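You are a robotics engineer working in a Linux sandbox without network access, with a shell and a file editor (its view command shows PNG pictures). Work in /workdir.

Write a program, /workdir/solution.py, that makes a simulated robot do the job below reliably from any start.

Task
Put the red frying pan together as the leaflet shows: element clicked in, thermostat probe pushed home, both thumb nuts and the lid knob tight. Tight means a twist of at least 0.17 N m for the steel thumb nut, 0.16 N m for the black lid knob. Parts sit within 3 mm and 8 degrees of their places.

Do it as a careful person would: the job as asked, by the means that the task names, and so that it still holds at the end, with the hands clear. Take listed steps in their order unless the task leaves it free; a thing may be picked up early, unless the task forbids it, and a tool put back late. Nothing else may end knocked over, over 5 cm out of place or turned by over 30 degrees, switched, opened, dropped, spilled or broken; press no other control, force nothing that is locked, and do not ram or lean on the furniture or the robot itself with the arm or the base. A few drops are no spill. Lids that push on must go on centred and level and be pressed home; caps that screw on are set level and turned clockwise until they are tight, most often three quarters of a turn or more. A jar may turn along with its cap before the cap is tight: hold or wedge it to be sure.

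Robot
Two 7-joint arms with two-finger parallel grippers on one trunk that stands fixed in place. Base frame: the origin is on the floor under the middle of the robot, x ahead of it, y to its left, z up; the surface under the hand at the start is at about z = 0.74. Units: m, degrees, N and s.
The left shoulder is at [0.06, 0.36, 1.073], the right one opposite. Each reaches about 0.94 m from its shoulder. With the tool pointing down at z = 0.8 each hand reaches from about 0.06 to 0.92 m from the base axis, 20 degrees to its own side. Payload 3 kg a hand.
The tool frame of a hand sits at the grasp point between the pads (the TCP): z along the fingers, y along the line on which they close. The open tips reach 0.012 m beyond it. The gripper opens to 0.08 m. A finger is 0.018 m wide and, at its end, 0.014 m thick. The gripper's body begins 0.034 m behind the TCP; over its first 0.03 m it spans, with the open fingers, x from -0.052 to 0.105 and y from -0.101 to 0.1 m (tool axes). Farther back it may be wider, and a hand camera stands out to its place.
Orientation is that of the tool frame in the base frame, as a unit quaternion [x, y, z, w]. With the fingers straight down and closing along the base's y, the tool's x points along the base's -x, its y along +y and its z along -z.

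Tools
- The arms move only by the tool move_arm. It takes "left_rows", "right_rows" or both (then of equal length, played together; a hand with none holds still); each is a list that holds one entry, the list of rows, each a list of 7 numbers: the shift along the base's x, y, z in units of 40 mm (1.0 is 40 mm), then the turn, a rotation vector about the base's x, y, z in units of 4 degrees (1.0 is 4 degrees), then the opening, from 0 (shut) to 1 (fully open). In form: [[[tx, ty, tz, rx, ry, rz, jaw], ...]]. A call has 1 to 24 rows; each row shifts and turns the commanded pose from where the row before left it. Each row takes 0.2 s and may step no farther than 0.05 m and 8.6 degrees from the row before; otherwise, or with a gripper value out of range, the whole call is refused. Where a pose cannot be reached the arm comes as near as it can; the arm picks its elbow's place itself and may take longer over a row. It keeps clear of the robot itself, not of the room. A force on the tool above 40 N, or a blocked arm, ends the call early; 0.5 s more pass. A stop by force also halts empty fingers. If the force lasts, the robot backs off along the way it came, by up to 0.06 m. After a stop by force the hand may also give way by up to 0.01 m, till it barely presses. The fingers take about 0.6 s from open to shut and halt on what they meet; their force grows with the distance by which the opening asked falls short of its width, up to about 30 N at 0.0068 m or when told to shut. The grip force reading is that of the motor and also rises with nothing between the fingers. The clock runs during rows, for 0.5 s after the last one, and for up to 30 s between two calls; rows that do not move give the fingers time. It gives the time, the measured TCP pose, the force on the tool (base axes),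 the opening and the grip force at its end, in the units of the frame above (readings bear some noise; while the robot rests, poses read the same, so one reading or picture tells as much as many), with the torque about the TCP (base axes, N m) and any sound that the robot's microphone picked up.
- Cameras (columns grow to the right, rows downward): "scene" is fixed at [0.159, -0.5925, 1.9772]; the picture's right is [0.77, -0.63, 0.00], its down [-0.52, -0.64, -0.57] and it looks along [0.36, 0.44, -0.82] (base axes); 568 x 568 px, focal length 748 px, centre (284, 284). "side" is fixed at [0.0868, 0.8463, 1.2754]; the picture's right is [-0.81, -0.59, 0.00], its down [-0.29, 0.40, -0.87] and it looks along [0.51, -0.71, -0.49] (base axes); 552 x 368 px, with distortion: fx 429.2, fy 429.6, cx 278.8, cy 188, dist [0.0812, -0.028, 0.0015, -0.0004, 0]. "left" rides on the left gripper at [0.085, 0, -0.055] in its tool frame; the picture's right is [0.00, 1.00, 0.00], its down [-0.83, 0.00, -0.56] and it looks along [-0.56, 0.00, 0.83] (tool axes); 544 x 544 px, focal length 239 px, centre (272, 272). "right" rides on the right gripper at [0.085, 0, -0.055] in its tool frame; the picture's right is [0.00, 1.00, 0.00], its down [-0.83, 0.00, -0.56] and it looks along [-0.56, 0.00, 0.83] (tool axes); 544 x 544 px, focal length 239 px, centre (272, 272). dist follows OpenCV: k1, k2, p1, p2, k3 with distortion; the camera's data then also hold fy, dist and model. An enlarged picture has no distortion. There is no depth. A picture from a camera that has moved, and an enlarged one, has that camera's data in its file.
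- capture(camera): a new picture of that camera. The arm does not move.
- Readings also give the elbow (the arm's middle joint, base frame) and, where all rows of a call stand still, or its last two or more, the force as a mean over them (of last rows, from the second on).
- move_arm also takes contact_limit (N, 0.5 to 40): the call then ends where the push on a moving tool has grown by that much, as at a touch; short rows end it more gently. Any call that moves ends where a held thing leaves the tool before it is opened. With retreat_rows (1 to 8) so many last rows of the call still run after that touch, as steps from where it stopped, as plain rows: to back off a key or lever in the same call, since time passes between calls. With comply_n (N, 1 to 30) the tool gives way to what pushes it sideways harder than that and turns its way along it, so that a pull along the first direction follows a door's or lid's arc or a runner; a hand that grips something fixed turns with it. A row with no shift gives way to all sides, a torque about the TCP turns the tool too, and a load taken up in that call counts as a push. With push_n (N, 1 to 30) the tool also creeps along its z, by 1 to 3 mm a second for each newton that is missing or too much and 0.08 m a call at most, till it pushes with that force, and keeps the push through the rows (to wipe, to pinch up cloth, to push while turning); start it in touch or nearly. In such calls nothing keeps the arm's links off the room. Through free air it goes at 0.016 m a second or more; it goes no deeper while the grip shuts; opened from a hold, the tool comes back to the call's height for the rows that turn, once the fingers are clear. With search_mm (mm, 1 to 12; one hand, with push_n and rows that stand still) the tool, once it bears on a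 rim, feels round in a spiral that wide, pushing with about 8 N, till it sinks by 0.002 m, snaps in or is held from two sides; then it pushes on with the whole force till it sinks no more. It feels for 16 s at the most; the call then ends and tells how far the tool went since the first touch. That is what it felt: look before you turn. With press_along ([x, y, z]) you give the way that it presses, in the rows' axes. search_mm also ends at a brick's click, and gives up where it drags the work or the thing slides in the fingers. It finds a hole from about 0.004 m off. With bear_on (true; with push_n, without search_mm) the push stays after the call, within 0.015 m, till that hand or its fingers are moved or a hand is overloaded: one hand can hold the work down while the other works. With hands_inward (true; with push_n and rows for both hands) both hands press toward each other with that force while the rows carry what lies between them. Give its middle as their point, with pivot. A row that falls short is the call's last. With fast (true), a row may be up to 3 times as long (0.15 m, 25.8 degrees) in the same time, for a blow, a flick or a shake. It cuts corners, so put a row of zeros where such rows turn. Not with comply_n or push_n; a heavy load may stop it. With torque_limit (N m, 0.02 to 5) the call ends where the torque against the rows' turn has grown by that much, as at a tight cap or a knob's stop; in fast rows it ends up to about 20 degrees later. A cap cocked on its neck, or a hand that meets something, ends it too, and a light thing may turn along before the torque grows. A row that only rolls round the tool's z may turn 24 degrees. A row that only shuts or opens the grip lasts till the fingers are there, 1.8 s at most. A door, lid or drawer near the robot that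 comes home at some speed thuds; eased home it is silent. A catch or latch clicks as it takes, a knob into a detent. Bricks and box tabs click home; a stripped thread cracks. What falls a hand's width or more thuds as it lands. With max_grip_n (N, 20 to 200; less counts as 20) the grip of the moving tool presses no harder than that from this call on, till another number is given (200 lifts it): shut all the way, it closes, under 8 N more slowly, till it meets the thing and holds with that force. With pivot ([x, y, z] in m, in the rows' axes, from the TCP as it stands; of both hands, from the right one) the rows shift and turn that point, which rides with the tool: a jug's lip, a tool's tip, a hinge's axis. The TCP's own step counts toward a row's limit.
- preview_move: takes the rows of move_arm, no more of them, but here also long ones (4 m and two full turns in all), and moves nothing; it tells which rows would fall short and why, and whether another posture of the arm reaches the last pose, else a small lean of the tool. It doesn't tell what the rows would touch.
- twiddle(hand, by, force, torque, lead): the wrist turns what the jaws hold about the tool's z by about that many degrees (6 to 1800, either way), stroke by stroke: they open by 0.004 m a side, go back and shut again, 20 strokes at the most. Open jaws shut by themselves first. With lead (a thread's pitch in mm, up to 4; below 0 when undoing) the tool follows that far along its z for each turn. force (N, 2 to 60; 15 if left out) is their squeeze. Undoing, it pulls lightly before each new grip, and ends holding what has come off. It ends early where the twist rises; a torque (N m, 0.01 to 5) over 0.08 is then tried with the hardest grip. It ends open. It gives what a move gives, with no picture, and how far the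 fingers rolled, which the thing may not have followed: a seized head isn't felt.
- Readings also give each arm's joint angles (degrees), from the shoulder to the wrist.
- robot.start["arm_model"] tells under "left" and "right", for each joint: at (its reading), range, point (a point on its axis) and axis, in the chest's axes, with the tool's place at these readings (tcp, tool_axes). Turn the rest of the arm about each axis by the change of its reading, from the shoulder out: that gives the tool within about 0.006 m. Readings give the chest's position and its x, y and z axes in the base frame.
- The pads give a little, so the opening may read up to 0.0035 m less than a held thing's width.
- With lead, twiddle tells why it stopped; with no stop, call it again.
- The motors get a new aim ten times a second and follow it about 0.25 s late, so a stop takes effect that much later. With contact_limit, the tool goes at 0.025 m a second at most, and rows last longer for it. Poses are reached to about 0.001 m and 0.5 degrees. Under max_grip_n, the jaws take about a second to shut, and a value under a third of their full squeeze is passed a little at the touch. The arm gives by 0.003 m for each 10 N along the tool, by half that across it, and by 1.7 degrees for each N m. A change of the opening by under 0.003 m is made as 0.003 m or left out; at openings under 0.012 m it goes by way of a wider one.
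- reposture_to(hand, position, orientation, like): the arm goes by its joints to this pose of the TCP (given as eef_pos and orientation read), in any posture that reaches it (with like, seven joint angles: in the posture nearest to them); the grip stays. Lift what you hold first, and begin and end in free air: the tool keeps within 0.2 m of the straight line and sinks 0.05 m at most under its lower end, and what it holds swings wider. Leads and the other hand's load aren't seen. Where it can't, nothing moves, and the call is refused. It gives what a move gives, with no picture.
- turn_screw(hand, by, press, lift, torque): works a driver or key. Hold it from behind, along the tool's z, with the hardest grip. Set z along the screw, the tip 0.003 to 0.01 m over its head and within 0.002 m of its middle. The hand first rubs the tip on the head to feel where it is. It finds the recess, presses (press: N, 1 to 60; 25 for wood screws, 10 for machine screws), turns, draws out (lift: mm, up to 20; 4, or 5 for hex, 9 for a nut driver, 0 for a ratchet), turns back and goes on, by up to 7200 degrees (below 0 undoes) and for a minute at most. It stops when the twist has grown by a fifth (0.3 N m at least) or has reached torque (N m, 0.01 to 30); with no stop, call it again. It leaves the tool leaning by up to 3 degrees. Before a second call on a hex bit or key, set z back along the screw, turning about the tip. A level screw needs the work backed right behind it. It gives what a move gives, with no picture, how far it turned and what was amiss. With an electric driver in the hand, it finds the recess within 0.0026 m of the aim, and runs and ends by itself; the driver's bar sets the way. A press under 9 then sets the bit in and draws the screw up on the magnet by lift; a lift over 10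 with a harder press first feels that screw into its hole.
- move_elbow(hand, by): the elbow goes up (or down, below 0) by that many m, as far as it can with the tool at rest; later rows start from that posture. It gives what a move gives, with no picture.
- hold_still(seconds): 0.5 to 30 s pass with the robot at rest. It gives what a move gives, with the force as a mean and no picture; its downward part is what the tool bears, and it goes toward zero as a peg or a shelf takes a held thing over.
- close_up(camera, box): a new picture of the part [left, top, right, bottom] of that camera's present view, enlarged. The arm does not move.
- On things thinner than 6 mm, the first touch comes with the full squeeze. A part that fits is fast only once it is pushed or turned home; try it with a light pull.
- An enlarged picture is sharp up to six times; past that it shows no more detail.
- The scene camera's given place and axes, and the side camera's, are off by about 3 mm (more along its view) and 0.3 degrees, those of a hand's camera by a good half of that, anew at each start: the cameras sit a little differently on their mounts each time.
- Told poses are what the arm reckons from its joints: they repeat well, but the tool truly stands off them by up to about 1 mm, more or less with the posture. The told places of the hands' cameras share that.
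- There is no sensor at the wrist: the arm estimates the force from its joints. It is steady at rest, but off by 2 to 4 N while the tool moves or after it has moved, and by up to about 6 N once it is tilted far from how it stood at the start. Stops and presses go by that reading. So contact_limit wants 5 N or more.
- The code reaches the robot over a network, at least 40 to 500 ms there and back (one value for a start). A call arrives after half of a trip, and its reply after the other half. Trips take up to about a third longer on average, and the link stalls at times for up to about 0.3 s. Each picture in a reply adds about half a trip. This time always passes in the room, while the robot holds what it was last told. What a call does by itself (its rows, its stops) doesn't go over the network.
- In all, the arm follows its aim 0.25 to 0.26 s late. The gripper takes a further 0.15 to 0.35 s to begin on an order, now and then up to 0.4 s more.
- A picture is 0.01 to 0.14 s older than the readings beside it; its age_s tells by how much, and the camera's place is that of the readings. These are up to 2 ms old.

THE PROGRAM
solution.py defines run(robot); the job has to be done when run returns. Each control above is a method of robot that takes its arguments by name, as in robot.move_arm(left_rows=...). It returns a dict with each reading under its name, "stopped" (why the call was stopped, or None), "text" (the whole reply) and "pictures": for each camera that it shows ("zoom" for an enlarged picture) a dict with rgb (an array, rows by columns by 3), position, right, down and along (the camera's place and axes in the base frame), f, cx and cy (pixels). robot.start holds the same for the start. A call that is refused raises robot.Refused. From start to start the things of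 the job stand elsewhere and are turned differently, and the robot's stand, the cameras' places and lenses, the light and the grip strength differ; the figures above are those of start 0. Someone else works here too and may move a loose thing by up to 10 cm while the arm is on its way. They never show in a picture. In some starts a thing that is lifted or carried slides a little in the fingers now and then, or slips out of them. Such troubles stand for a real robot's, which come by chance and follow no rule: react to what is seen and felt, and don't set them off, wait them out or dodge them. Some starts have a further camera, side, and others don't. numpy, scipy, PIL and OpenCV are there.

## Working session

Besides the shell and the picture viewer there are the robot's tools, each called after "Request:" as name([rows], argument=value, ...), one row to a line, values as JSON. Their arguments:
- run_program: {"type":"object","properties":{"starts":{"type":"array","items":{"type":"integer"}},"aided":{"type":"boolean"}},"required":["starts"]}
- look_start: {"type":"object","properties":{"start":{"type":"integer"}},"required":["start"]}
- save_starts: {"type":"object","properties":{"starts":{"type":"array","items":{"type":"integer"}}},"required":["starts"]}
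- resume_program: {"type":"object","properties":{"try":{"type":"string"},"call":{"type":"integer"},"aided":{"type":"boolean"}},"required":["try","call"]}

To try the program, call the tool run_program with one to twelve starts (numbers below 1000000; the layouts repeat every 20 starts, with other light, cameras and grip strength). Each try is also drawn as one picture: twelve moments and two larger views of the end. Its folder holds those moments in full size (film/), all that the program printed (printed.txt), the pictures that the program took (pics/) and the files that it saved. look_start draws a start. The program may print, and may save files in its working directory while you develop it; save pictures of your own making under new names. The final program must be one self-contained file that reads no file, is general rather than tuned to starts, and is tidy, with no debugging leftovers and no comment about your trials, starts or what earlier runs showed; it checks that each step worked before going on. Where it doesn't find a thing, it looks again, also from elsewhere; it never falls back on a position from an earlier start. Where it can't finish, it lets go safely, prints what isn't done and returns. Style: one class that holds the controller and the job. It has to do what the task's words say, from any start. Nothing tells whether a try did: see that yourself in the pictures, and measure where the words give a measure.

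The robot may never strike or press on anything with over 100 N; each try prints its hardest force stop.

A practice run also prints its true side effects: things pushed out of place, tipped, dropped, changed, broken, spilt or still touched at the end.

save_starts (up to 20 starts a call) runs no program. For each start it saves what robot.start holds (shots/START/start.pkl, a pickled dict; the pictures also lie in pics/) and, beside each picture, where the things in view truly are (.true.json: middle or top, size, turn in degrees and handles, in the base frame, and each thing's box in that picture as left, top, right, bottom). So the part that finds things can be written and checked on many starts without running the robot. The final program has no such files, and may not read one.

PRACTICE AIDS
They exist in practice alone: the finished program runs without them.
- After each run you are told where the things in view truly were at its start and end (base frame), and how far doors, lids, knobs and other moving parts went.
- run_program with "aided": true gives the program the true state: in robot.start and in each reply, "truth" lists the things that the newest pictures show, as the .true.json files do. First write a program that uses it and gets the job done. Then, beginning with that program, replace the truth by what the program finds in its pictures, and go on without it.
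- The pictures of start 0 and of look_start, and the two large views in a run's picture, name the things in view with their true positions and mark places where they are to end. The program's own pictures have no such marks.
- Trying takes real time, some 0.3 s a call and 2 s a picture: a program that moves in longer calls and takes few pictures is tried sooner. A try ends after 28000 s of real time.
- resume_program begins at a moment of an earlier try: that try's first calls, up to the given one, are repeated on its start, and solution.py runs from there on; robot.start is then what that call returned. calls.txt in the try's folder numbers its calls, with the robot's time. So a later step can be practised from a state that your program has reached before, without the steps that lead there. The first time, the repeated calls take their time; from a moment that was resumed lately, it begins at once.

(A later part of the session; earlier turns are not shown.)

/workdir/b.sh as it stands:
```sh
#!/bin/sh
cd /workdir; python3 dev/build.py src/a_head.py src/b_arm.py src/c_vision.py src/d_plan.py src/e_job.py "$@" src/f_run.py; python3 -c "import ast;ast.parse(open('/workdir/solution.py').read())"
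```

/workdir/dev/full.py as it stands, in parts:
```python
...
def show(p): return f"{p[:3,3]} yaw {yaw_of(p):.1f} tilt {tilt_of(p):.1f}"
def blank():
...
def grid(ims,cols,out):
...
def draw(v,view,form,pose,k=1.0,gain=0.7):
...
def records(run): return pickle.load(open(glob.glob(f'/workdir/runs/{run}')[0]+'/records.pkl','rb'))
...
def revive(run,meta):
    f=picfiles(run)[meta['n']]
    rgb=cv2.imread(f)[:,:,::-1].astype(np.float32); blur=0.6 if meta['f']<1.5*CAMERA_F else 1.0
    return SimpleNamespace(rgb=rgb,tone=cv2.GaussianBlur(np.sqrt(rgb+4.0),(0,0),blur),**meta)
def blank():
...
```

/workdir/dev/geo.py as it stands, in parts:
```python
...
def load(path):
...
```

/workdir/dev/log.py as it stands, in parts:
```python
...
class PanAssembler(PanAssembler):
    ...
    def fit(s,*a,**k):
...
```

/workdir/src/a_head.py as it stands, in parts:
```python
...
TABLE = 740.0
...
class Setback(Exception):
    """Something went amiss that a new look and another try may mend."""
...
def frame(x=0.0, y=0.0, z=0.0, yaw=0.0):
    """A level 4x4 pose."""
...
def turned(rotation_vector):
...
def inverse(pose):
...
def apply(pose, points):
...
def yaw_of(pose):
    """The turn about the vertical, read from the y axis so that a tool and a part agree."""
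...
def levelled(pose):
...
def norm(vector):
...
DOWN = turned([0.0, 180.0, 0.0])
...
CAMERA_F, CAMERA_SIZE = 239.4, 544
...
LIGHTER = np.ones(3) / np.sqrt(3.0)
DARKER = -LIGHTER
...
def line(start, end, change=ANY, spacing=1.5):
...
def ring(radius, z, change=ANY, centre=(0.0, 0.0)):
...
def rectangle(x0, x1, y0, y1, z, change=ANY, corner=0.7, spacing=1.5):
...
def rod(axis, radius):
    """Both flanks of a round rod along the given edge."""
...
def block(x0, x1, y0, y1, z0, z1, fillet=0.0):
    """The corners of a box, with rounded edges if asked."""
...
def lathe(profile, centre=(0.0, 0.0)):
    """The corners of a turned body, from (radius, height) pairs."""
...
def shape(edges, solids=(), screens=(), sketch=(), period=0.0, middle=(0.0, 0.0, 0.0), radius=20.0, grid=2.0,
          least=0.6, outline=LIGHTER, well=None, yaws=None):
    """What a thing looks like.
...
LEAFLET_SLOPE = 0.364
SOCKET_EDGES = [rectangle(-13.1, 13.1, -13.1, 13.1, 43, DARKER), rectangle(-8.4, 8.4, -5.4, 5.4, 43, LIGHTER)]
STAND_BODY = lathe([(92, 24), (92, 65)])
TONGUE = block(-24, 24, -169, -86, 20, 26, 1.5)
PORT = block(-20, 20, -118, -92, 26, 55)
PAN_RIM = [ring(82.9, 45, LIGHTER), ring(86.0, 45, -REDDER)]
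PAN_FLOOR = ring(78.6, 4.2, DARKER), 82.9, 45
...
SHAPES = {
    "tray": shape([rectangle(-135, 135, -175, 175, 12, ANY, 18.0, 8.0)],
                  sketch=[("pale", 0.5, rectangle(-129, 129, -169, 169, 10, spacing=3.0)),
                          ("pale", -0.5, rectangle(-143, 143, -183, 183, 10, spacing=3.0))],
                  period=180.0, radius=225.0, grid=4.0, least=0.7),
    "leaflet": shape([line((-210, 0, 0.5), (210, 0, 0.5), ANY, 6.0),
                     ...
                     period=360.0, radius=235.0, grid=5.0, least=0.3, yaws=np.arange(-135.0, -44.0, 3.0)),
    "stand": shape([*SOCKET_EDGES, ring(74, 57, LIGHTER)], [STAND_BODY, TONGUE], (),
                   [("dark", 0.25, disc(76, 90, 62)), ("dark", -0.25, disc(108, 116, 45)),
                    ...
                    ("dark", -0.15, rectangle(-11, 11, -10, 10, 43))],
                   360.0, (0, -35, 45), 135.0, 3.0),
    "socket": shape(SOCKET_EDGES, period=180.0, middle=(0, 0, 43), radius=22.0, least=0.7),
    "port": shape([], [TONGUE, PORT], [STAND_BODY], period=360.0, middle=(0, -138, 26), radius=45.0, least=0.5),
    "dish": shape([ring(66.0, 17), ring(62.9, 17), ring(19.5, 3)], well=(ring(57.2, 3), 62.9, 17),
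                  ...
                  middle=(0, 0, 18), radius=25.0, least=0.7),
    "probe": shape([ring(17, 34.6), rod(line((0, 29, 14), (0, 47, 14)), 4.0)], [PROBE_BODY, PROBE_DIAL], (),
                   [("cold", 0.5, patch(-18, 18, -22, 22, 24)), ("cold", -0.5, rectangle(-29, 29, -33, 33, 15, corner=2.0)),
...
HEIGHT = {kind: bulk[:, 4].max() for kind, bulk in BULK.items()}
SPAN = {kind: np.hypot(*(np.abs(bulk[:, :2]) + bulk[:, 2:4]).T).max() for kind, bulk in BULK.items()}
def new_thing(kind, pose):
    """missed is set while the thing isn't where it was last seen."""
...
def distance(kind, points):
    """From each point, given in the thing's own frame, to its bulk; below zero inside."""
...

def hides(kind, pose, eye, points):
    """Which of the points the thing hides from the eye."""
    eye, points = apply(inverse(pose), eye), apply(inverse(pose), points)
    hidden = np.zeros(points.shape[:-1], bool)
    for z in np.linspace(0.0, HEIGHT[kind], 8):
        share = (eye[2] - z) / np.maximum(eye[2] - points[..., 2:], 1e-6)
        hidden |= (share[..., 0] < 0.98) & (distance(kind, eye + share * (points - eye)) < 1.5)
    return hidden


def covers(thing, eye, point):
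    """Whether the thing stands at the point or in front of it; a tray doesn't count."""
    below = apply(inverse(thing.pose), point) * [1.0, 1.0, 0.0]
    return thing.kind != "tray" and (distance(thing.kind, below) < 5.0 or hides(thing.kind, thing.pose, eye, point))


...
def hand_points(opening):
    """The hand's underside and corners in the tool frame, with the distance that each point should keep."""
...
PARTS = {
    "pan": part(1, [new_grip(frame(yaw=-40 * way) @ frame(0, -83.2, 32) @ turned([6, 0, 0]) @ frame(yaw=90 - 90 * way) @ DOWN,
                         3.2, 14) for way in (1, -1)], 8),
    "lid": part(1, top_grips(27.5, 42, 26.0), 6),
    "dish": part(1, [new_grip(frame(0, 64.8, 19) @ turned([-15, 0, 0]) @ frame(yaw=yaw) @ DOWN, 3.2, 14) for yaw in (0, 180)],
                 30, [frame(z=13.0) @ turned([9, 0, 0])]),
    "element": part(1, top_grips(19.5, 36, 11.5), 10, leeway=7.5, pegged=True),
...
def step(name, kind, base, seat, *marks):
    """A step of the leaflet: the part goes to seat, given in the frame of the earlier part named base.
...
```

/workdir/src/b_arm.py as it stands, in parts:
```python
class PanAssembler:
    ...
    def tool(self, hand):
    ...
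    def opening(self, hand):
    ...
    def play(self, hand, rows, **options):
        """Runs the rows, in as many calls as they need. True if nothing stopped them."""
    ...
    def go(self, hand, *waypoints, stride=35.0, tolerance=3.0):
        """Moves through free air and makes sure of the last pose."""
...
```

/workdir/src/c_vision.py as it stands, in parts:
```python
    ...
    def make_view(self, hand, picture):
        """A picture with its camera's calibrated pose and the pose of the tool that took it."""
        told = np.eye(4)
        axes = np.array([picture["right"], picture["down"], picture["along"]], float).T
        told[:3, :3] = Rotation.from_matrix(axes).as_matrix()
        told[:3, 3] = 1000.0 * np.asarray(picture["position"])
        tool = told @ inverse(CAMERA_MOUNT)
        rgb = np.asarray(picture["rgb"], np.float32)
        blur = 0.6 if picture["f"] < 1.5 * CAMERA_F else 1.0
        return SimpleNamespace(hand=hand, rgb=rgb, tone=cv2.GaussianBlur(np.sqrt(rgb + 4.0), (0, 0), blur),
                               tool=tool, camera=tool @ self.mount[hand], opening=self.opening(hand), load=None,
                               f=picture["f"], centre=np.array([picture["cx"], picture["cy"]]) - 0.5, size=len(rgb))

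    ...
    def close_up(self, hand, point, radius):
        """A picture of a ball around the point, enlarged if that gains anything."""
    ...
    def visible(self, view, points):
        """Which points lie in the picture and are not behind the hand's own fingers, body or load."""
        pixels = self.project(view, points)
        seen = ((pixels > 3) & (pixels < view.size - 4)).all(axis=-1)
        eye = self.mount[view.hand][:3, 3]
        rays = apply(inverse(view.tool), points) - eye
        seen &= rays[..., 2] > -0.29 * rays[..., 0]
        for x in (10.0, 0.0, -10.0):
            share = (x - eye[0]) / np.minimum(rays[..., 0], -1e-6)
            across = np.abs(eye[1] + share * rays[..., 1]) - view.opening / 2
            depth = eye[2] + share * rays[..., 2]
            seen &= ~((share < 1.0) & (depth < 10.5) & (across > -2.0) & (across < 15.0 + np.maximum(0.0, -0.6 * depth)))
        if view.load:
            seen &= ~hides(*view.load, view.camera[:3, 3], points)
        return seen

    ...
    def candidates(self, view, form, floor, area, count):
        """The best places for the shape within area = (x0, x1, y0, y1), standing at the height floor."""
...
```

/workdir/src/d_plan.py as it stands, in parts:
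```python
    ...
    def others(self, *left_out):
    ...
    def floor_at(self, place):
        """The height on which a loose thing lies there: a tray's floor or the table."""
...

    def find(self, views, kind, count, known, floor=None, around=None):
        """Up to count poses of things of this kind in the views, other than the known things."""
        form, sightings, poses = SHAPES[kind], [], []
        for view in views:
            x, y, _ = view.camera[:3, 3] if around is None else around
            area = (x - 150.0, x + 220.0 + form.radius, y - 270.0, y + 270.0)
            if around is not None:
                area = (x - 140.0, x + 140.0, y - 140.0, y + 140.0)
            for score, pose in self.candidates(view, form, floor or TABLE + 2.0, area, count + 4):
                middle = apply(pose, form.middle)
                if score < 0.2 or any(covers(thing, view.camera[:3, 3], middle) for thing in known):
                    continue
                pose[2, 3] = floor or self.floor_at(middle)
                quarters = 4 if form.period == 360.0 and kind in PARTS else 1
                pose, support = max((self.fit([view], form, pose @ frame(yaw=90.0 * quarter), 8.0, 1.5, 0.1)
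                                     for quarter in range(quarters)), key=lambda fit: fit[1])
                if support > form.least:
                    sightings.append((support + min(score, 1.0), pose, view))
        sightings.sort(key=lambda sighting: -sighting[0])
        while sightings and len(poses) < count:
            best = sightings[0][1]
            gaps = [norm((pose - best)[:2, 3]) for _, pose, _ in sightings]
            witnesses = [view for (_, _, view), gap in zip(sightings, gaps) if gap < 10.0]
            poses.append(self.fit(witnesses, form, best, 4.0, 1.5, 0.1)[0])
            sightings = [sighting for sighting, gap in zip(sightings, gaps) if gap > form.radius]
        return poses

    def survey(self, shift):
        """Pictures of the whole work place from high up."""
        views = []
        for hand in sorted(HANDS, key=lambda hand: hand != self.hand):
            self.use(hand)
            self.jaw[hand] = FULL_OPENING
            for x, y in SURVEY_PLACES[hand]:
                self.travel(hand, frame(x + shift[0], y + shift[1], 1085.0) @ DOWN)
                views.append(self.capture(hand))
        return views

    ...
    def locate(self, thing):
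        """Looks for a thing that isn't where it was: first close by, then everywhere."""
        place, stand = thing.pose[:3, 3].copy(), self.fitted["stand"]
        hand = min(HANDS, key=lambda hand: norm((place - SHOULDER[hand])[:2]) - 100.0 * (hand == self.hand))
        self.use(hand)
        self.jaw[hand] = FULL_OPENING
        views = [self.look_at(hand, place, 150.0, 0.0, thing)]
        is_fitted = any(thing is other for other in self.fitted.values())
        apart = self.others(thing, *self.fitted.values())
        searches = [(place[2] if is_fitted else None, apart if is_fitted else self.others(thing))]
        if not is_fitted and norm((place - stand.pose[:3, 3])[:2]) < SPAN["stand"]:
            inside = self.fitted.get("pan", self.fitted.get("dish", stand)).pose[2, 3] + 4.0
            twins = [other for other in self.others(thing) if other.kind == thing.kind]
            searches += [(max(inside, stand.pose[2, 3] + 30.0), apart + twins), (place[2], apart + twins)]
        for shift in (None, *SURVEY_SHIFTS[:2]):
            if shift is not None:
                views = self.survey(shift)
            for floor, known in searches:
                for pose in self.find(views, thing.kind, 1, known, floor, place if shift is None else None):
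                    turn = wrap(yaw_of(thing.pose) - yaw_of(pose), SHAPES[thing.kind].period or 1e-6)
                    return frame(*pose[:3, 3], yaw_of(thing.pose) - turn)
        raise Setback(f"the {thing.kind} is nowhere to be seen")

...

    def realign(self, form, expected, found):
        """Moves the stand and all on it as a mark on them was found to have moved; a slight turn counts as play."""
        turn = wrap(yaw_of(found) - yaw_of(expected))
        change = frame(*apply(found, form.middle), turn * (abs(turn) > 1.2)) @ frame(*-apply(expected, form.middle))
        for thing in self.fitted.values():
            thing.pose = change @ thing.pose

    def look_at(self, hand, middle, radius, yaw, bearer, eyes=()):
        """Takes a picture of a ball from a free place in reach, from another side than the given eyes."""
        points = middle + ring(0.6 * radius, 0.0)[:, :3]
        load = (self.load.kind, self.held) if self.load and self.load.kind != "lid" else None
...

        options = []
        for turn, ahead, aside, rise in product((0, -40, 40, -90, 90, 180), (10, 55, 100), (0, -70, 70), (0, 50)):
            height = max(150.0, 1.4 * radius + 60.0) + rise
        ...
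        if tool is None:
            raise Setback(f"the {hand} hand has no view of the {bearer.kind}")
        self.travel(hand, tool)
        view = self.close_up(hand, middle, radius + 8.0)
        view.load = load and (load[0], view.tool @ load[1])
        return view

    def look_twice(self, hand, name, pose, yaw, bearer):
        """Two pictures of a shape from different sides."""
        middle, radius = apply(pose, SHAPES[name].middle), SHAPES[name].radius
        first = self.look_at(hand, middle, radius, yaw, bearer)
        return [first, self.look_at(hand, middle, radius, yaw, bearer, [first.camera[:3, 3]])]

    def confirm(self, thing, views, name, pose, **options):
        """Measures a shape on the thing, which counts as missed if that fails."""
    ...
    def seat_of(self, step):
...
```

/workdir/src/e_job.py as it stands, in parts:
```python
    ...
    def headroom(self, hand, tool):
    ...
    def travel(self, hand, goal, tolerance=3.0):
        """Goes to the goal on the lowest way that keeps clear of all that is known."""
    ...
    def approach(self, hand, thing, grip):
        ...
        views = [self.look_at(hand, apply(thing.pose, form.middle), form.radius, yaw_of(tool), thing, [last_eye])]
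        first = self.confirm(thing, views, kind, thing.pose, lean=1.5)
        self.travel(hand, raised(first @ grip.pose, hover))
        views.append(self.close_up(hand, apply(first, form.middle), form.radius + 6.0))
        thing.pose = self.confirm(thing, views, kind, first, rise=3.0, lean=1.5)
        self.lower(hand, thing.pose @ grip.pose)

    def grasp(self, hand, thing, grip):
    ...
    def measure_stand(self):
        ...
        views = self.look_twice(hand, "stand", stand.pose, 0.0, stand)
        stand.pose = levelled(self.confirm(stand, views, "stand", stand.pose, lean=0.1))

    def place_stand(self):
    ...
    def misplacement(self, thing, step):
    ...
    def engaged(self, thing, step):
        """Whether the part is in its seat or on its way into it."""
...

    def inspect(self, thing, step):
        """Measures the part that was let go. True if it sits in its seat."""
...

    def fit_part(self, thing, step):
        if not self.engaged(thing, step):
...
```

View /workdir/pics/t.png

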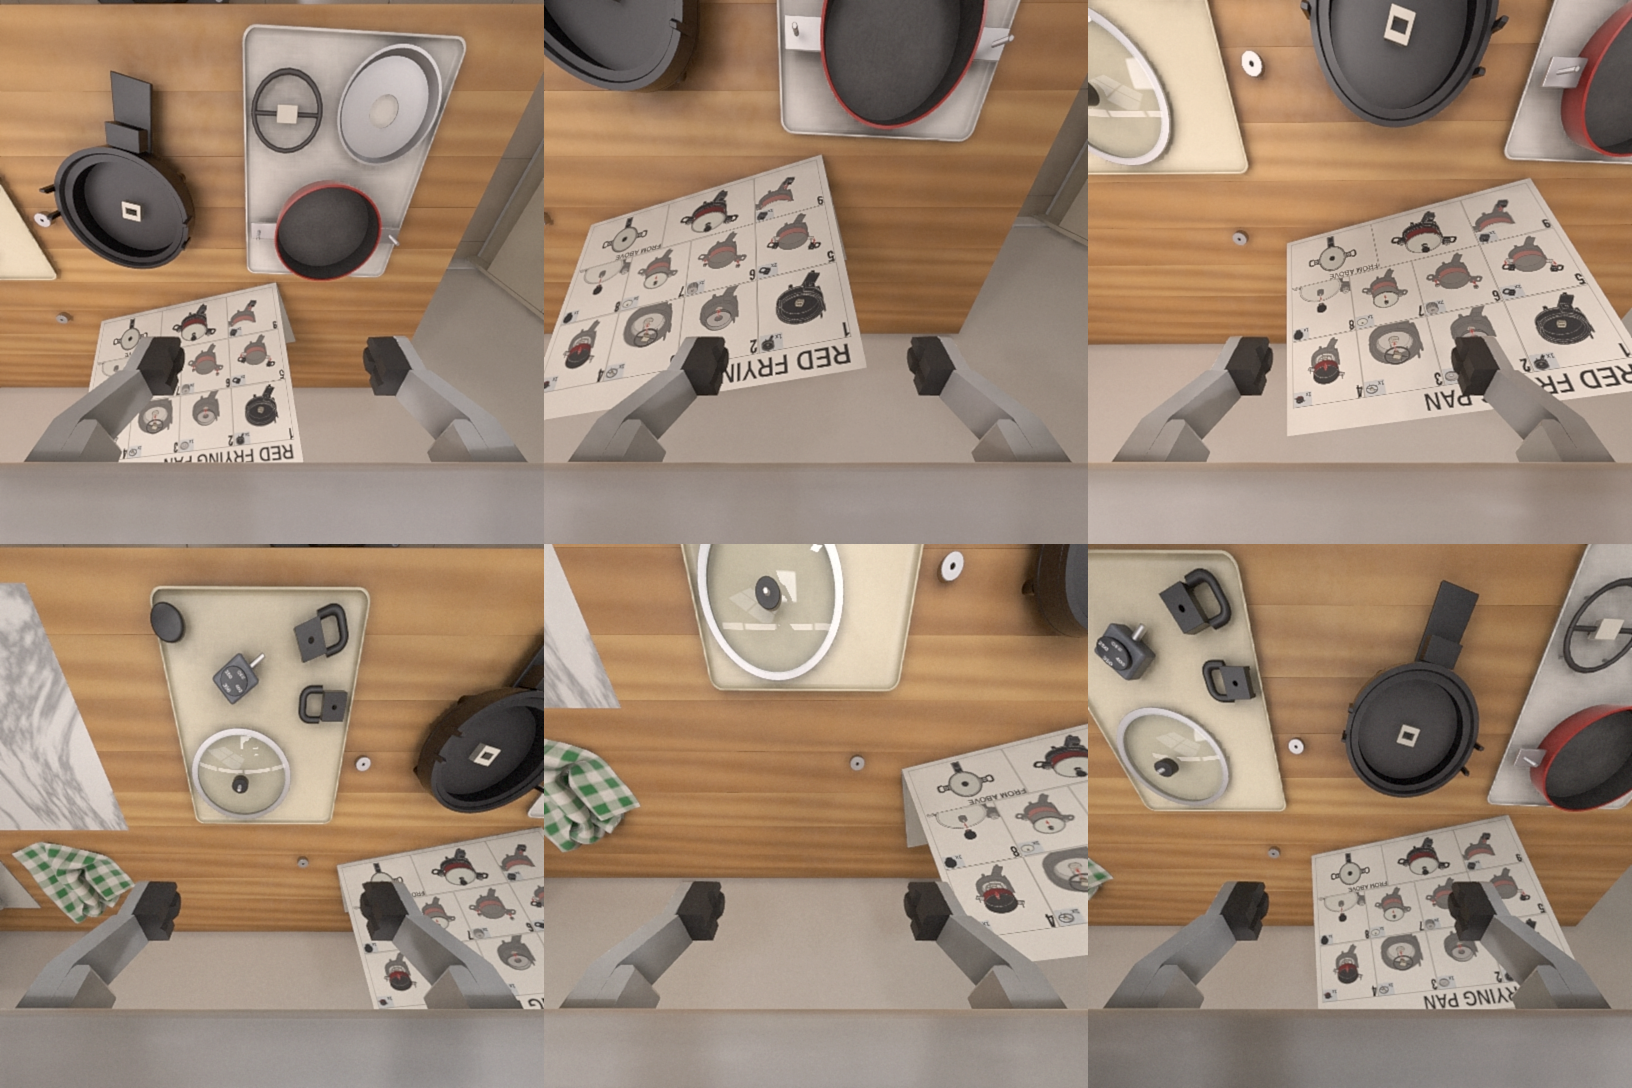

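```bash
cd /workdir; python3 - <<'E'
p='src/d_plan.py'; s=open(p).read()
a=s.index('    def find(self'); b=s.index('    def survey(')
s=s[:a]+'''    def guesses(self, view, kind, count, known, floor, around):
        """Poses at which the view seems to show a thing of this kind; near the place around, if that is given."""
        form, eye = SHAPES[kind], view.camera[:3, 3]
        area = (eye[0] - 150.0, eye[0] + 220.0 + form.radius, eye[1] - 270.0, eye[1] + 270.0)
        if around is not None:
            area = (around[0] - 140.0, around[0] + 140.0, around[1] - 140.0, around[1] + 140.0)
        for score, pose in self.candidates(view, form, floor or TABLE + 2.0, area, count + 4):
            middle = apply(pose, form.middle)
            if score > 0.2 and not any(covers(thing, eye, middle) for thing in known):
                pose[2, 3] = floor or self.floor_at(middle)
                for yaw in range(0, 360 if form.period == 360.0 and kind in PARTS else 1, 90):
                    guess, support = self.fit([view], form, pose @ frame(yaw=yaw), 8.0, 1.5, 0.1)
                    if support > form.least - 0.12:
                        yield guess

    def find(self, views, kind, count, known, floor=None, around=None):
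        """Up to count poses of things of this kind, other than the known things, that the views agree on."""
        form, sightings, poses = SHAPES[kind], [], []
        for guess in (pose for view in views for pose in self.guesses(view, kind, count, known, floor, around)):
            middle = apply(guess, form.middle)
            clear = [view for view in views if self.visible(view, middle)
                     and not any(covers(thing, view.camera[:3, 3], middle) for thing in known)]
            supports = np.array([self.fit([view], form, guess, 4.0, 1.5, 0.1)[1] for view in clear])
            if supports.any() and np.percentile(supports, 70) > form.least:
                witnesses = [view for view, support in zip(clear, supports) if support > form.least]
                sightings.append(((supports - form.least + 0.2).clip(-0.1).sum(), guess, witnesses))
        for _, guess, witnesses in sorted(sightings, key=lambda sighting: -sighting[0]):
            if len(poses) < count and all(norm((guess - pose)[:2, 3]) > form.radius for pose in poses):
                for reach in (6.0, 3.0):
                    guess, _ = self.fit(witnesses, form, guess, reach, 1.5, 0.1)
                poses.append(guess)
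        return poses

'''+s[b:]
open(p,'w').write(s)
p='src/a_head.py'; s=open(p).read()
s=s.replace("rod(line((0, 29, 14), (0, 47, 14)), 4.0)]","rod(line((0, 29, 14), (0, 47, 14), spacing=0.9), 4.0)]")
open(p,'w').write(s)
p='src/e_job.py'; s=open(p).read()
s=s.replace('''        first = self.confirm(thing, views, kind, thing.pose, lean=1.5)
''','''        first = self.confirm(thing, views, kind, thing.pose, lean=1.5)
        flipped, support = self.fit(views, form, first @ frame(yaw=180.0), 1.5)
        if form.period == 360.0 and support > self.fit(views, form, first, 1.5)[1]:
            thing.pose = flipped
            raise Setback(f"the {kind} lies the other way round")
''')
open(p,'w').write(s)
E
cd dev; export OMP_NUM_THREADS=1; python3 t_find.py 029_start4{0,1,2,3,4} > /tmp/a.txt 2>&1 & python3 t_find.py 029_start4{5,6,7,8,9} > /tmp/b.txt 2>&1; wait; cat /tmp/a.txt /tmp/b.txt
```

```text
029_start40 42 s knob [ 1.3 -2.2 -3.3] y-0
029_start41 42 s knob [-0.  -1.9 -3.1] y-0 | leaflet [0.9 2.8 3.4] y-1
029_start42 42 s leaflet [2.5 1.4 3.5] y-0
029_start43 43 s knob [-0.4 -3.1 -3.6] y0
029_start44 42 s knob [ 1.  -2.6 -4.4] y0
029_start45 41 s stand [ 0.9 -0.4  1.5] y-5 | probe [ 1.1  5.9 -0.4] y1 | leaflet [-1.1  3.   1.6] y0
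029_start46 42 s stand [-2.2  0.   3.2] y-0 | leaflet [-0.3  0.8  4.1] y-0
029_start47 41 s stand [ 2.3 -0.4  3.4] y-0 | leaflet [8.1 1.1 0.3] y-1
029_start48 41 s 
029_start49 43 s knob [-1.2 -2.5 -3.4] y0 | leaflet [1.1 1.3 3.4] y0
```

```bash
cd /workdir; sed -i 's/guess, _ = self.fit(witnesses, form, guess, reach, 1.5, 0.1)/guess, _ = self.fit(witnesses, form, guess, reach, 0.5, 0.1)/' src/d_plan.py; ./b.sh dev/log.py
```

```text
(no output)
```

Request:
run_program(starts=[47], aided=true)

```text
start 47: the program ran to its end; ended at 181 s after 75 calls; force stops 0; side effects: none; picture: runs/030_start47/film.png
truly, at the start (base frame, m): frying pan stand middle [0.497, 0.13, 0.783], turned -133.0 degrees; reflector dish middle [0.427, 0.521, 0.752], turned -92.0 degrees; red pan middle [0.598, 0.458, 0.772], turned -92.0 degrees; side handle middle [0.471, -0.124, 0.755], turned -90.0 degrees; side handle middle [0.393, -0.124, 0.755], turned -90.0 degrees; round glass lid middle [0.59, -0.248, 0.77], turned -90.0 degrees; grey thermostat probe middle [0.426, -0.225, 0.761], turned -90.0 degrees; heating element middle [0.429, 0.388, 0.755], turned -92.0 degrees; steel thumb nut middle [0.75, -0.194, 0.747], turned -105.0 degrees; steel thumb nut middle [0.554, -0.092, 0.751], turned 105.0 degrees; black lid knob middle [0.419, -0.328, 0.759], turned -115.0 degrees; cream enamel tray middle [0.515, -0.21, 0.746], turned -90.0 degrees; frying pan leaflet middle [0.828, 0.124, 0.873], turned -91.0 degrees; white enamel tray middle [0.522, 0.461, 0.746], turned -92.0 degrees
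truly, at the end (base frame, m): frying pan stand middle [0.493, 0.129, 0.783], turned -134.0 degrees; reflector dish middle [0.521, 0.103, 0.778], turned -136.0 degrees; red pan middle [0.598, 0.458, 0.772], turned -92.0 degrees; side handle middle [0.471, -0.124, 0.755], turned -90.0 degrees; side handle middle [0.393, -0.124, 0.755], turned -90.0 degrees; round glass lid middle [0.59, -0.248, 0.77], turned -90.0 degrees; grey thermostat probe middle [0.426, -0.225, 0.761], turned -90.0 degrees; heating element middle [0.429, 0.388, 0.755], turned -92.0 degrees; steel thumb nut middle [0.75, -0.194, 0.747], turned -105.0 degrees; steel thumb nut middle [0.554, -0.092, 0.751], turned 105.0 degrees; black lid knob middle [0.419, -0.328, 0.759], turned -115.0 degrees; white enamel tray middle [0.522, 0.461, 0.746], turned -92.0 degrees
Trying again: the pictures don't show the stand where it was expected
Trying again: the dish doesn't sit right
Trying again: no hand can take the dish to its place
Trying again: no hand can take the dish to its place
Trying again: no hand can take the dish to its place
Not done: dish, element, pan, first handle, second handle, first nut, second nut, lid, knob, probe (no hand can take the dish to its place)
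```

```bash
cd /workdir; cut -c1-220 runs/030_start47/log.txt
```

```text
   2     0 calibrate right True [-0.3  0.7 -0.9] [ 0.   0.1 -0.4]
   5     4 calibrate left True [-0.2 -2.  -1.1] [-0.   0.2 -0.1]
   5     4 == take_stock  real 4
  18    27   find tray 2 ['[ 516.4 -209.3  742. ] y89.8 t0.1 err [1.4 0.7 2. ] y-0.2 truetilt 0', '[521.9 459.9 741.6] y87.8 t0.1 err [-0.1 -1.1  1.6] y-0.2 truetilt 0']
  18    27   find stand 1 ['[526.8 104.1 742.5] y-133.4 t0.0 err [ 2.4 -0.3  2.5] y-0.4 truetilt 0']
  18    27   find leaflet 1 ['[739.2 126.8 740.1] y-91.7 t0.0 err [7.7 1.1 0.1] y-0.7 truetilt 0']
  18    27   find pan 1 ['[598.4 457.6 744.4] y87.8 t0.0 err [ 0.4 -0.4  0.4] y-0.2 truetilt 0']
  18    27   find lid 1 ['[ 591.8 -247.8  744.5] y0.0 t0.0 err [1.8 0.2 0.5] y0.0 truetilt 0']
  18    27   find dish 1 ['[426.4 520.2 744. ] y0.0 t0.0 err [-0.6 -0.8 -0. ] y0.0 truetilt 0']
  18    27   find element 1 ['[429.5 387.2 743. ] y87.9 t0.0 err [ 0.5 -0.8 -1. ] y-0.1 truetilt 0']
  18    27   find handle 2 ['[ 394.  -104.2  744.5] y-90.3 t0.0 err [1.  0.8 0.5] y-0.3 truetilt 0', '[ 471.9 -104.4  744.4] y-90.1 t0.0 err [0.9 0.6 0.4] y-0.1 truetilt 0']
  18    27   find knob 1 ['[ 420.9 -329.1  743.5] y0.0 t0.0 err [ 1.9 -1.1 -0.5] y-0.0 truetilt 0']
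  18    27   find probe 1 ['[ 415.9 -224.2  744.6] y-89.6 t0.0 err [1.4 0.8 0.6] y0.4 truetilt 0']
  18    27   find nut 2 ['[556.  -91.4 744.2] y-0.0 t0.0 err [2.  0.6 0.2] y-0.0 truetilt 0', '[ 752.3 -194.8  740.4] y-0.0 t0.0 err [ 2.3 -0.8  0.4] y-0.0 truetilt 0']
  18    27 == place_stand  real 64
  23    69   M stand [21, 23] sup 0.58/12 FAILED
  23    69 SETBACK the pictures don't show the stand where it was expected
  23    69 BACK_OFF
  24    71 LOCATE stand [526.8 104.1 742.5] y-133.4 t0.0
  26    74   find stand 1 []
  39    99   find stand 1 ['[526.5 104.  743.1] y-133.5 t0.0 err [ 2.  -0.4  3.1] y-0.5 truetilt 0']
  39    99 == place_stand  real 119
  44   121   M stand [42, 44] sup 0.64/12 [524.7 103.6 741.8] y-133.4 t0.1 d[-1.8 -0.4 -1.3] err [ 0.3 -0.8  1.8] y-0.4 truetilt 0
  44   121 == clear_the_way  real 133
  44   121 == fit_part dish real 134
  44   121  fetch dish left grip [ 0.  64.8 19. ] y180.0 t15.0 w 3.2
  46   127   M dish [46] sup 0.98/1 [426.8 521.2 744.2] y150.0 t0.5 d[0.4 1.  0.2] err [-0.2  0.2  0.2] y0.0 truetilt 0
  48   130   M dish [46, 48] sup 0.84/5 [426.7 521.  744.2] y150.0 t0.1 d[-0.  -0.2 -0. ] err [-0.3  0.   0.2] y-0.0 truetilt 0
  53   137   M dish [53] sup 0.84/5 [425.6 517.7 771.5] y149.9 t7.6 d[-0.6 -2.1 -5.1] err [-0.4 -1.3 12.5] y0.0 truetilt 8
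  53   137   held off [-0.2  3.1 -7.3] [ 7.7 -0.7 -0.1] w 2.1
  58   146   M socket [56, 58] sup 1.00/1 [525.5 104.3 741.4] y-133.5 t1.1 d[ 0.8  0.7 -0.5] 
  60   149   M dish [60] sup 0.92/1 [524.6 102.7 837.5] y106.5 t9.4 d[-0.   0.  -0.5] err [-0.4 -0.3 14.5] y-0.0 truetilt 9
  60   149   held off [-0.2  3.1 -7.8] [ 8.  -0.7 -0.1] w 2.1
  62   154   touch_down -3.4 xy [0.8 1. ]
  62   154   let_go [526.1 104.5 781. ] y107.1 t8.9
  69   164   M dish [67, 69] sup 0.95/1 [521.1 102.8 770.6] y107.1 t0.2 d[-4.2 -0.7 -0.8] err [ 0.1 -0.2  0.6] y0.0 truetilt 0
  69   164  inspect dish False [ 3.4 -2.5 -0.8] tilt 0.2
  69   164 SETBACK the dish doesn't sit right
  69   164 BACK_OFF
  70   166 == fit_part dish real 178
  70   166 set_aside dish [521.1 102.8 770.6] y107.1 t0.2
  70   166  aside False [521.1 102.8 770.6] y107.1 t0.2
  70   166 SETBACK no hand can take the dish to its place
  70   166 BACK_OFF
  71   168 == fit_part dish real 180
  71   168 set_aside dish [521.1 102.8 770.6] y107.1 t0.2
  71   168  aside False [521.1 102.8 770.6] y107.1 t0.2
  71   168 SETBACK no hand can take the dish to its place
  71   168 BACK_OFF
  72   171 == fit_part dish real 182
  72   171 set_aside dish [521.1 102.8 770.6] y107.1 t0.2
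  72   171  aside False [521.1 102.8 770.6] y107.1 t0.2
  72   171 SETBACK no hand can take the dish to its place
  72   171 BACK_OFF
  73   174 == fit_part dish real 184
  73   174 set_aside dish [521.1 102.8 770.6] y107.1 t0.2
  73   174  aside False [521.1 102.8 770.6] y107.1 t0.2
  73   174 SETBACK no hand can take the dish to its place
  73   174 BACK_OFF
  75   181 END real 189
```

```bash
cd /workdir/dev; cat > t_m.py <<'E'
"usage: run n1 n2 ... : draws measure records ending at call n"
from full import *
run=sys.argv[1]; ims=[]; s=blank()
for rec in records(run):
    if rec['what']=='measure' and str(rec['n']) in sys.argv[2:]:
        views=[revive(run,m) for m in rec['views']]; form=SHAPES[rec['name']]
        for v in views: s.mount[v.hand]=inverse(v.tool)@v.camera
        pose=rec['result']
        if pose is None:
            pose,sup=s.fit(views,form,rec['pose'],5.0,2.0,1.0); pose,sup=s.fit(views,form,rec['pose'],1.5,2.0,1.0,pose)
        for v in views:
            im=draw(s,v,form,pose,k=544/v.size); cv2.putText(im,f"{v.n} {rec['name']}",(5,20),0,0.6,(0,255,255),2); ims.append(im)
grid(ims,min(3,len(ims)),'/workdir/pics/t.png')
E
python3 t_m.py 030_start47 23 48 53 60
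```

```text
(no output)
```

View /workdir/pics/t.png

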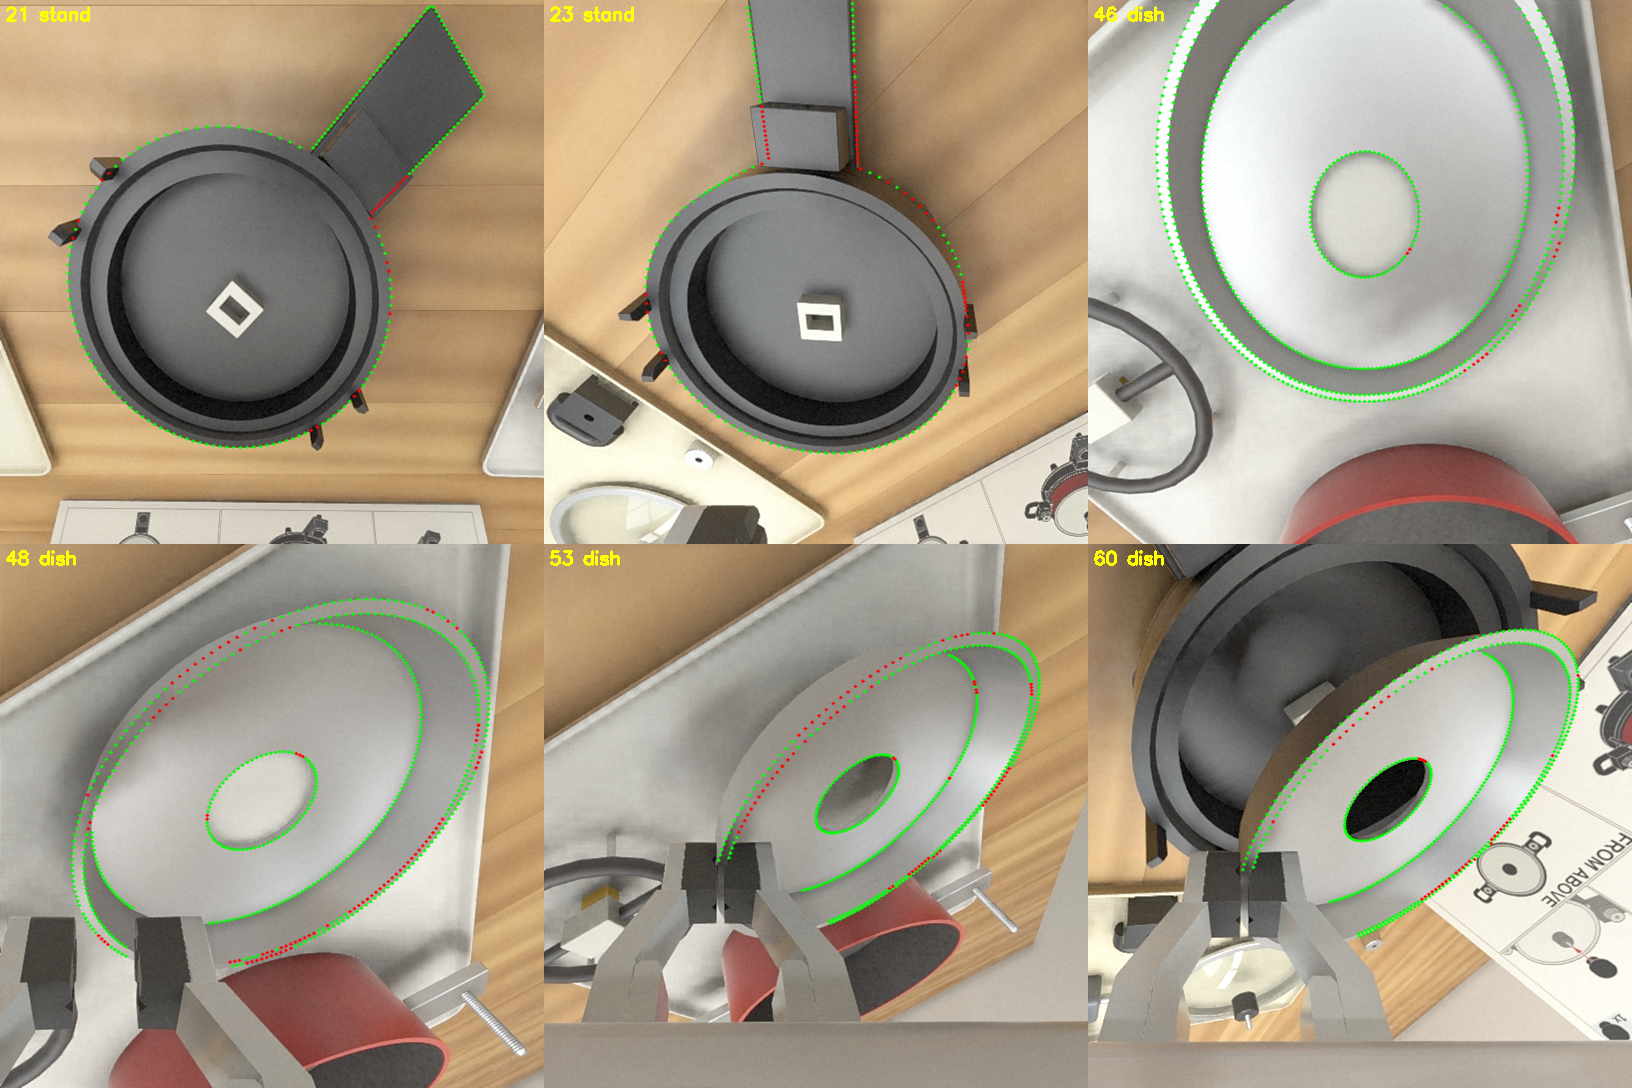

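```bash
cd /workdir/dev; cat > t_d.py <<'E'
from full import *
s=blank(); run='030_start47'
recs=[r for r in records(run) if r['what']=='measure' and r['name']=='stand']
views=[revive(run,m) for m in recs[0]['views']]
rec=records('029_start47')[0]
for v in views: s.mount[v.hand]=inverse(v.tool)@v.camera
for r,z in [(92,24),(92,30),(92,36),(90,24),(88,24),(86,24),(84,24),(88,18),(84,14),(92,45)]:
    body=lathe([(r,z),(92,65)])
    form=shape([],[body,TONGUE,PORT],period=360.0,middle=(0,-35,45),well=(np.vstack(SOCKET_EDGES),85.6,65))
    p=recs[0]['pose']
    for k in range(2): p,sup=s.fit(views,form,p,5.0 if k==0 else 1.5,2.0,0.1)
    print(r,z,show(p),[round(float(s.fit([v],form,p,1.0,0.1,0.1)[1]),2) for v in views])
stand=new_thing('stand',frame(600,0,740,-90)); goal=stand.pose@frame(z=30)
for tipz in (19,20,21):
  g=frame(0,65.0+(tipz-19)*0.4,tipz)@turned([-22,0,0])@DOWN
  for slant in (9,10,11,12,13):
    z0=60*np.sin(np.radians(slant))
    out=[]
    for op in (3,14):
        P=apply(inverse(stand.pose)@goal@frame(z=z0)@turned([slant,0,0])@g,hand_points(op)[0]); out.append(round(distance('stand',P).min(),1))
    print(tipz,slant,round(z0,1),out)
E
python3 t_d.py; python3 - <<'E'
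import cv2
im=cv2.imread('/workdir/runs/030_start47/pics/'+sorted(__import__('os').listdir('/workdir/runs/030_start47/pics'))[0].replace('json','png'))
E
```

```text
92 24 [525.  103.5 741.7] yaw -133.4 tilt 0.1 [0.89, 0.9]
92 30 [525.  103.5 741.7] yaw -133.4 tilt 0.1 [0.89, 0.86]
92 36 [525.  103.5 741.7] yaw -133.4 tilt 0.1 [0.89, 0.86]
90 24 [525.1 103.5 741.6] yaw -133.4 tilt 0.1 [0.89, 0.83]
88 24 [525.1 103.5 741.6] yaw -133.4 tilt 0.1 [0.89, 0.82]
86 24 [525.1 103.5 741.6] yaw -133.4 tilt 0.1 [0.89, 0.8]
84 24 [525.1 103.5 741.6] yaw -133.4 tilt 0.1 [0.89, 0.78]
88 18 [525.1 103.5 741.6] yaw -133.4 tilt 0.1 [0.89, 0.82]
84 14 [525.1 103.5 741.6] yaw -133.4 tilt 0.1 [0.89, 0.79]
92 45 [525.  103.5 741.7] yaw -133.4 tilt 0.1 [0.89, 0.85]
19 9 9.4 [np.float64(-0.2), np.float64(-5.1)]
19 10 10.4 [np.float64(0.1), np.float64(-2.7)]
19 11 11.4 [np.float64(0.8), np.float64(-0.3)]
19 12 12.5 [np.float64(3.1), np.float64(2.1)]
19 13 13.5 [np.float64(5.4), np.float64(4.5)]
20 9 9.4 [np.float64(-0.4), np.float64(-4.0)]
20 10 10.4 [np.float64(-0.1), np.float64(-1.6)]
20 11 11.4 [np.float64(1.8), np.float64(0.8)]
20 12 12.5 [np.float64(4.2), np.float64(3.2)]
20 13 13.5 [np.float64(6.5), np.float64(5.6)]
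21 9 9.4 [np.float64(-0.7), np.float64(-3.0)]
21 10 10.4 [np.float64(0.6), np.float64(-0.6)]
21 11 11.4 [np.float64(2.9), np.float64(1.8)]
21 12 12.5 [np.float64(5.2), np.float64(4.2)]
21 13 13.5 [np.float64(7.5), np.float64(6.6)]
```

```bash
cd /workdir; python3 - <<'E'
p='src/a_head.py'; s=open(p).read()
s=s.replace('''    "stand": shape([*SOCKET_EDGES, ring(74, 57, LIGHTER)], [STAND_BODY, TONGUE], (),''','''    "stand": shape([], STAND_SOLIDS, (),''')
s=s.replace('''                   360.0, (0, -35, 45), 135.0, 3.0),''','''                   360.0, (0, -35, 45), 135.0, 3.0, well=(SOCKET_EDGES, 85.6, 65)),''')
s=s.replace('''SOCKET_EDGES = [rectangle(-13.1, 13.1, -13.1, 13.1, 43, DARKER), rectangle(-8.4, 8.4, -5.4, 5.4, 43, LIGHTER)]
STAND_BODY = lathe([(92, 24), (92, 65)])
TONGUE = block(-24, 24, -169, -86, 20, 26, 1.5)
PORT = block(-20, 20, -118, -92, 26, 55)
''','''SOCKET_EDGES = np.vstack([rectangle(-13.1, 13.1, -13.1, 13.1, 43, DARKER), rectangle(-8.4, 8.4, -5.4, 5.4, 43, LIGHTER)])
STAND_SOLIDS = [lathe([(92, 24), (92, 65)]), block(-24, 24, -169, -86, 20, 26, 1.5), block(-20, 20, -118, -92, 26, 55)]
''')
s=s.replace('shape(SOCKET_EDGES, period','shape([SOCKET_EDGES], period')
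s=s.replace('''    "port": shape([], [TONGUE, PORT], [STAND_BODY], period=360.0, middle=(0, -138, 26), radius=45.0, least=0.5),''','''    "port": shape([], STAND_SOLIDS, period=360.0, middle=(0, -125, 30), radius=60.0),''')
s=s.replace('''frame(0, 64.8, 19) @ turned([-15, 0, 0])''','''frame(0, 65.6, 20.5) @ turned([-19, 0, 0])''').replace('frame(z=13.0) @ turned([9, 0, 0])','frame(z=14.0) @ turned([12, 0, 0])')
s=s.replace('''def hides(kind, pose, eye, points):
    """Which of the points the thing hides from the eye."""
    eye, points = apply(inverse(pose), eye), apply(inverse(pose), points)
    hidden = np.zeros(points.shape[:-1], bool)
    for z in np.linspace(0.0, HEIGHT[kind], 8):
        share = (eye[2] - z) / np.maximum(eye[2] - points[..., 2:], 1e-6)
        hidden |= (share[..., 0] < 0.98) & (distance(kind, eye + share * (points - eye)) < 1.5)''','''def hides(thing, eye, points):
    """Which of the points the thing hides from the eye."""
    eye, points = apply(inverse(thing.pose), eye), apply(inverse(thing.pose), points)
    hidden = np.zeros(points.shape[:-1], bool)
    for z in np.linspace(0.0, HEIGHT[thing.kind], 8):
        share = (eye[2] - z) / np.maximum(eye[2] - points[..., 2:], 1e-6)
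        hidden |= (share[..., 0] < 0.98) & (distance(thing.kind, eye + share * (points - eye)) < 1.5)''')
s=s.replace('hides(thing.kind, thing.pose, eye, point)','hides(thing, eye, point)')
open(p,'w').write(s)

p='src/c_vision.py'; s=open(p).read()
s=s.replace('opening=self.opening(hand), load=None,','opening=self.opening(hand), screens=[],')
s=s.replace('''        if view.load:
            seen &= ~hides(*view.load, view.camera[:3, 3], points)
''','''        for thing in view.screens:
            seen &= ~hides(thing, view.camera[:3, 3], points)
''')
s=s.replace("are not behind the hand's own fingers, body or load.","are not behind the hand itself or one of the view's screens.")
open(p,'w').write(s)

p='src/d_plan.py'; s=open(p).read()
a=s.index('    def look_at('); b=s.index('        options = []\n        for turn, ahead')
s=s[:a]+'''    def screens(self, tool, subject, middle, radius):
        """The things that may stand between the tool's camera and a ball on the subject. Glass hides nothing."""
        near = [new_thing(thing.kind, thing.pose) for thing in self.others(subject)
                if norm(thing.pose[:2, 3] - middle[:2]) < SPAN[thing.kind] + radius + 100.0
                and thing.pose[2, 3] + HEIGHT[thing.kind] > subject.pose[2, 3] + 12.0]
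        held = [new_thing(self.load.kind, tool @ self.held)] if self.load else []
        return [thing for thing in near + held if thing.kind != "lid"]

    def look(self, hand, middle, radius, subject):
        view = self.close_up(hand, middle, radius + 8.0)
        view.screens = self.screens(view.tool, subject, middle, radius)
        return view

    def look_at(self, hand, middle, radius, yaw, subject, eyes=()):
        """Takes a picture of a ball on the subject from a free place in reach, on another side than the given eyes."""
        points = middle + ring(0.6 * radius, 0.0)[:, :3]

        def blindness(tool):
            if self.headroom(hand, tool) < 15.0:
                return np.inf
            view = SimpleNamespace(hand=hand, tool=tool, camera=tool @ self.mount[hand], opening=self.jaw[hand],
                                   screens=self.screens(tool, subject, middle, radius), f=CAMERA_F, size=CAMERA_SIZE,
                                   centre=np.full(2, CAMERA_SIZE / 2))
            return 4.0 * (1.0 - self.visible(view, points).mean())

'''+s[b:]
s=s.replace('''            raise Setback(f"the {hand} hand has no view of the {bearer.kind}")
        self.travel(hand, tool)
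        view = self.close_up(hand, middle, radius + 8.0)
        view.load = load and (load[0], view.tool @ load[1])
        return view
''','''            raise Setback(f"the {hand} hand has no view of the {subject.kind}")
        self.travel(hand, tool)
        return self.look(hand, middle, radius, subject)
''')
s=s.replace('yaw, bearer):','yaw, subject):').replace('radius, yaw, bearer)','radius, yaw, subject)').replace('radius, yaw, bearer, [first','radius, yaw, subject, [first')
s=s.replace('''        views = [self.look_at(hand, place, 150.0, 0.0, thing)]
''','''        views = [self.look_at(hand, place, 150.0, 0.0, thing)]
        views[0].screens = []
''')
open(p,'w').write(s)

p='src/e_job.py'; s=open(p).read()
s=s.replace('views.append(self.close_up(hand, apply(first, form.middle), form.radius + 6.0))','views.append(self.look(hand, apply(first, form.middle), form.radius, thing))')
s=s.replace('''        stand.pose = levelled(self.confirm(stand, views, "stand", stand.pose, lean=0.1))
''','''        found = self.confirm(stand, views, "stand", frame(*stand.pose[:2, 3], TABLE, yaw_of(stand.pose)), rise=0.3, lean=0.1)
        self.realign(SHAPES["stand"], stand.pose, found, play=0.0)
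''')
a=s.index('    def inspect('); b=s.index('    def fit_part(')
s=s[:a]+'''    def seated(self, thing, step):
        _, y, z = self.misplacement(thing, step)
        return self.engaged(thing, step) and z < 2.0 and y > -2.8

    def inspect(self, thing, step):
        """Measures the part that was let go. True if it sits in its seat."""
        seat, hand = self.seat_of(step), self.hand
        views = self.look_twice(hand, step.kind, thing.pose, yaw_of(self.tool(hand)), thing)
        expected = frame(*seat[:3, 3], yaw_of(thing.pose))
        thing.pose = self.confirm(thing, views, step.kind, expected, rise=4.0, lean=3.0, trials=24)
        if step.kind == "probe" or not self.seated(thing, step):
            self.measure_stand()
        return self.seated(thing, step)

'''+s[b:]
open(p,'w').write(s)
p='src/d_plan.py'; s=open(p).read()
s=s.replace('''    def realign(self, form, expected, found):
        """Moves the stand and all on it as a mark on them was found to have moved; a slight turn counts as play."""''','''    def realign(self, form, expected, found, play=1.2):
        """Moves the stand and all on it as a mark on them was found to have moved; a turn within play doesn't count."""''').replace('(abs(turn) > 1.2)','(abs(turn) > play)')
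open(p,'w').write(s)
p='dev/full.py'; s=open(p).read()
s=s.replace("    return SimpleNamespace(rgb=rgb,tone","    meta=dict({'screens':[]},**meta)\n    return SimpleNamespace(rgb=rgb,tone")
open(p,'w').write(s)
E
./b.sh dev/log.py
```

```text
(no output)
```

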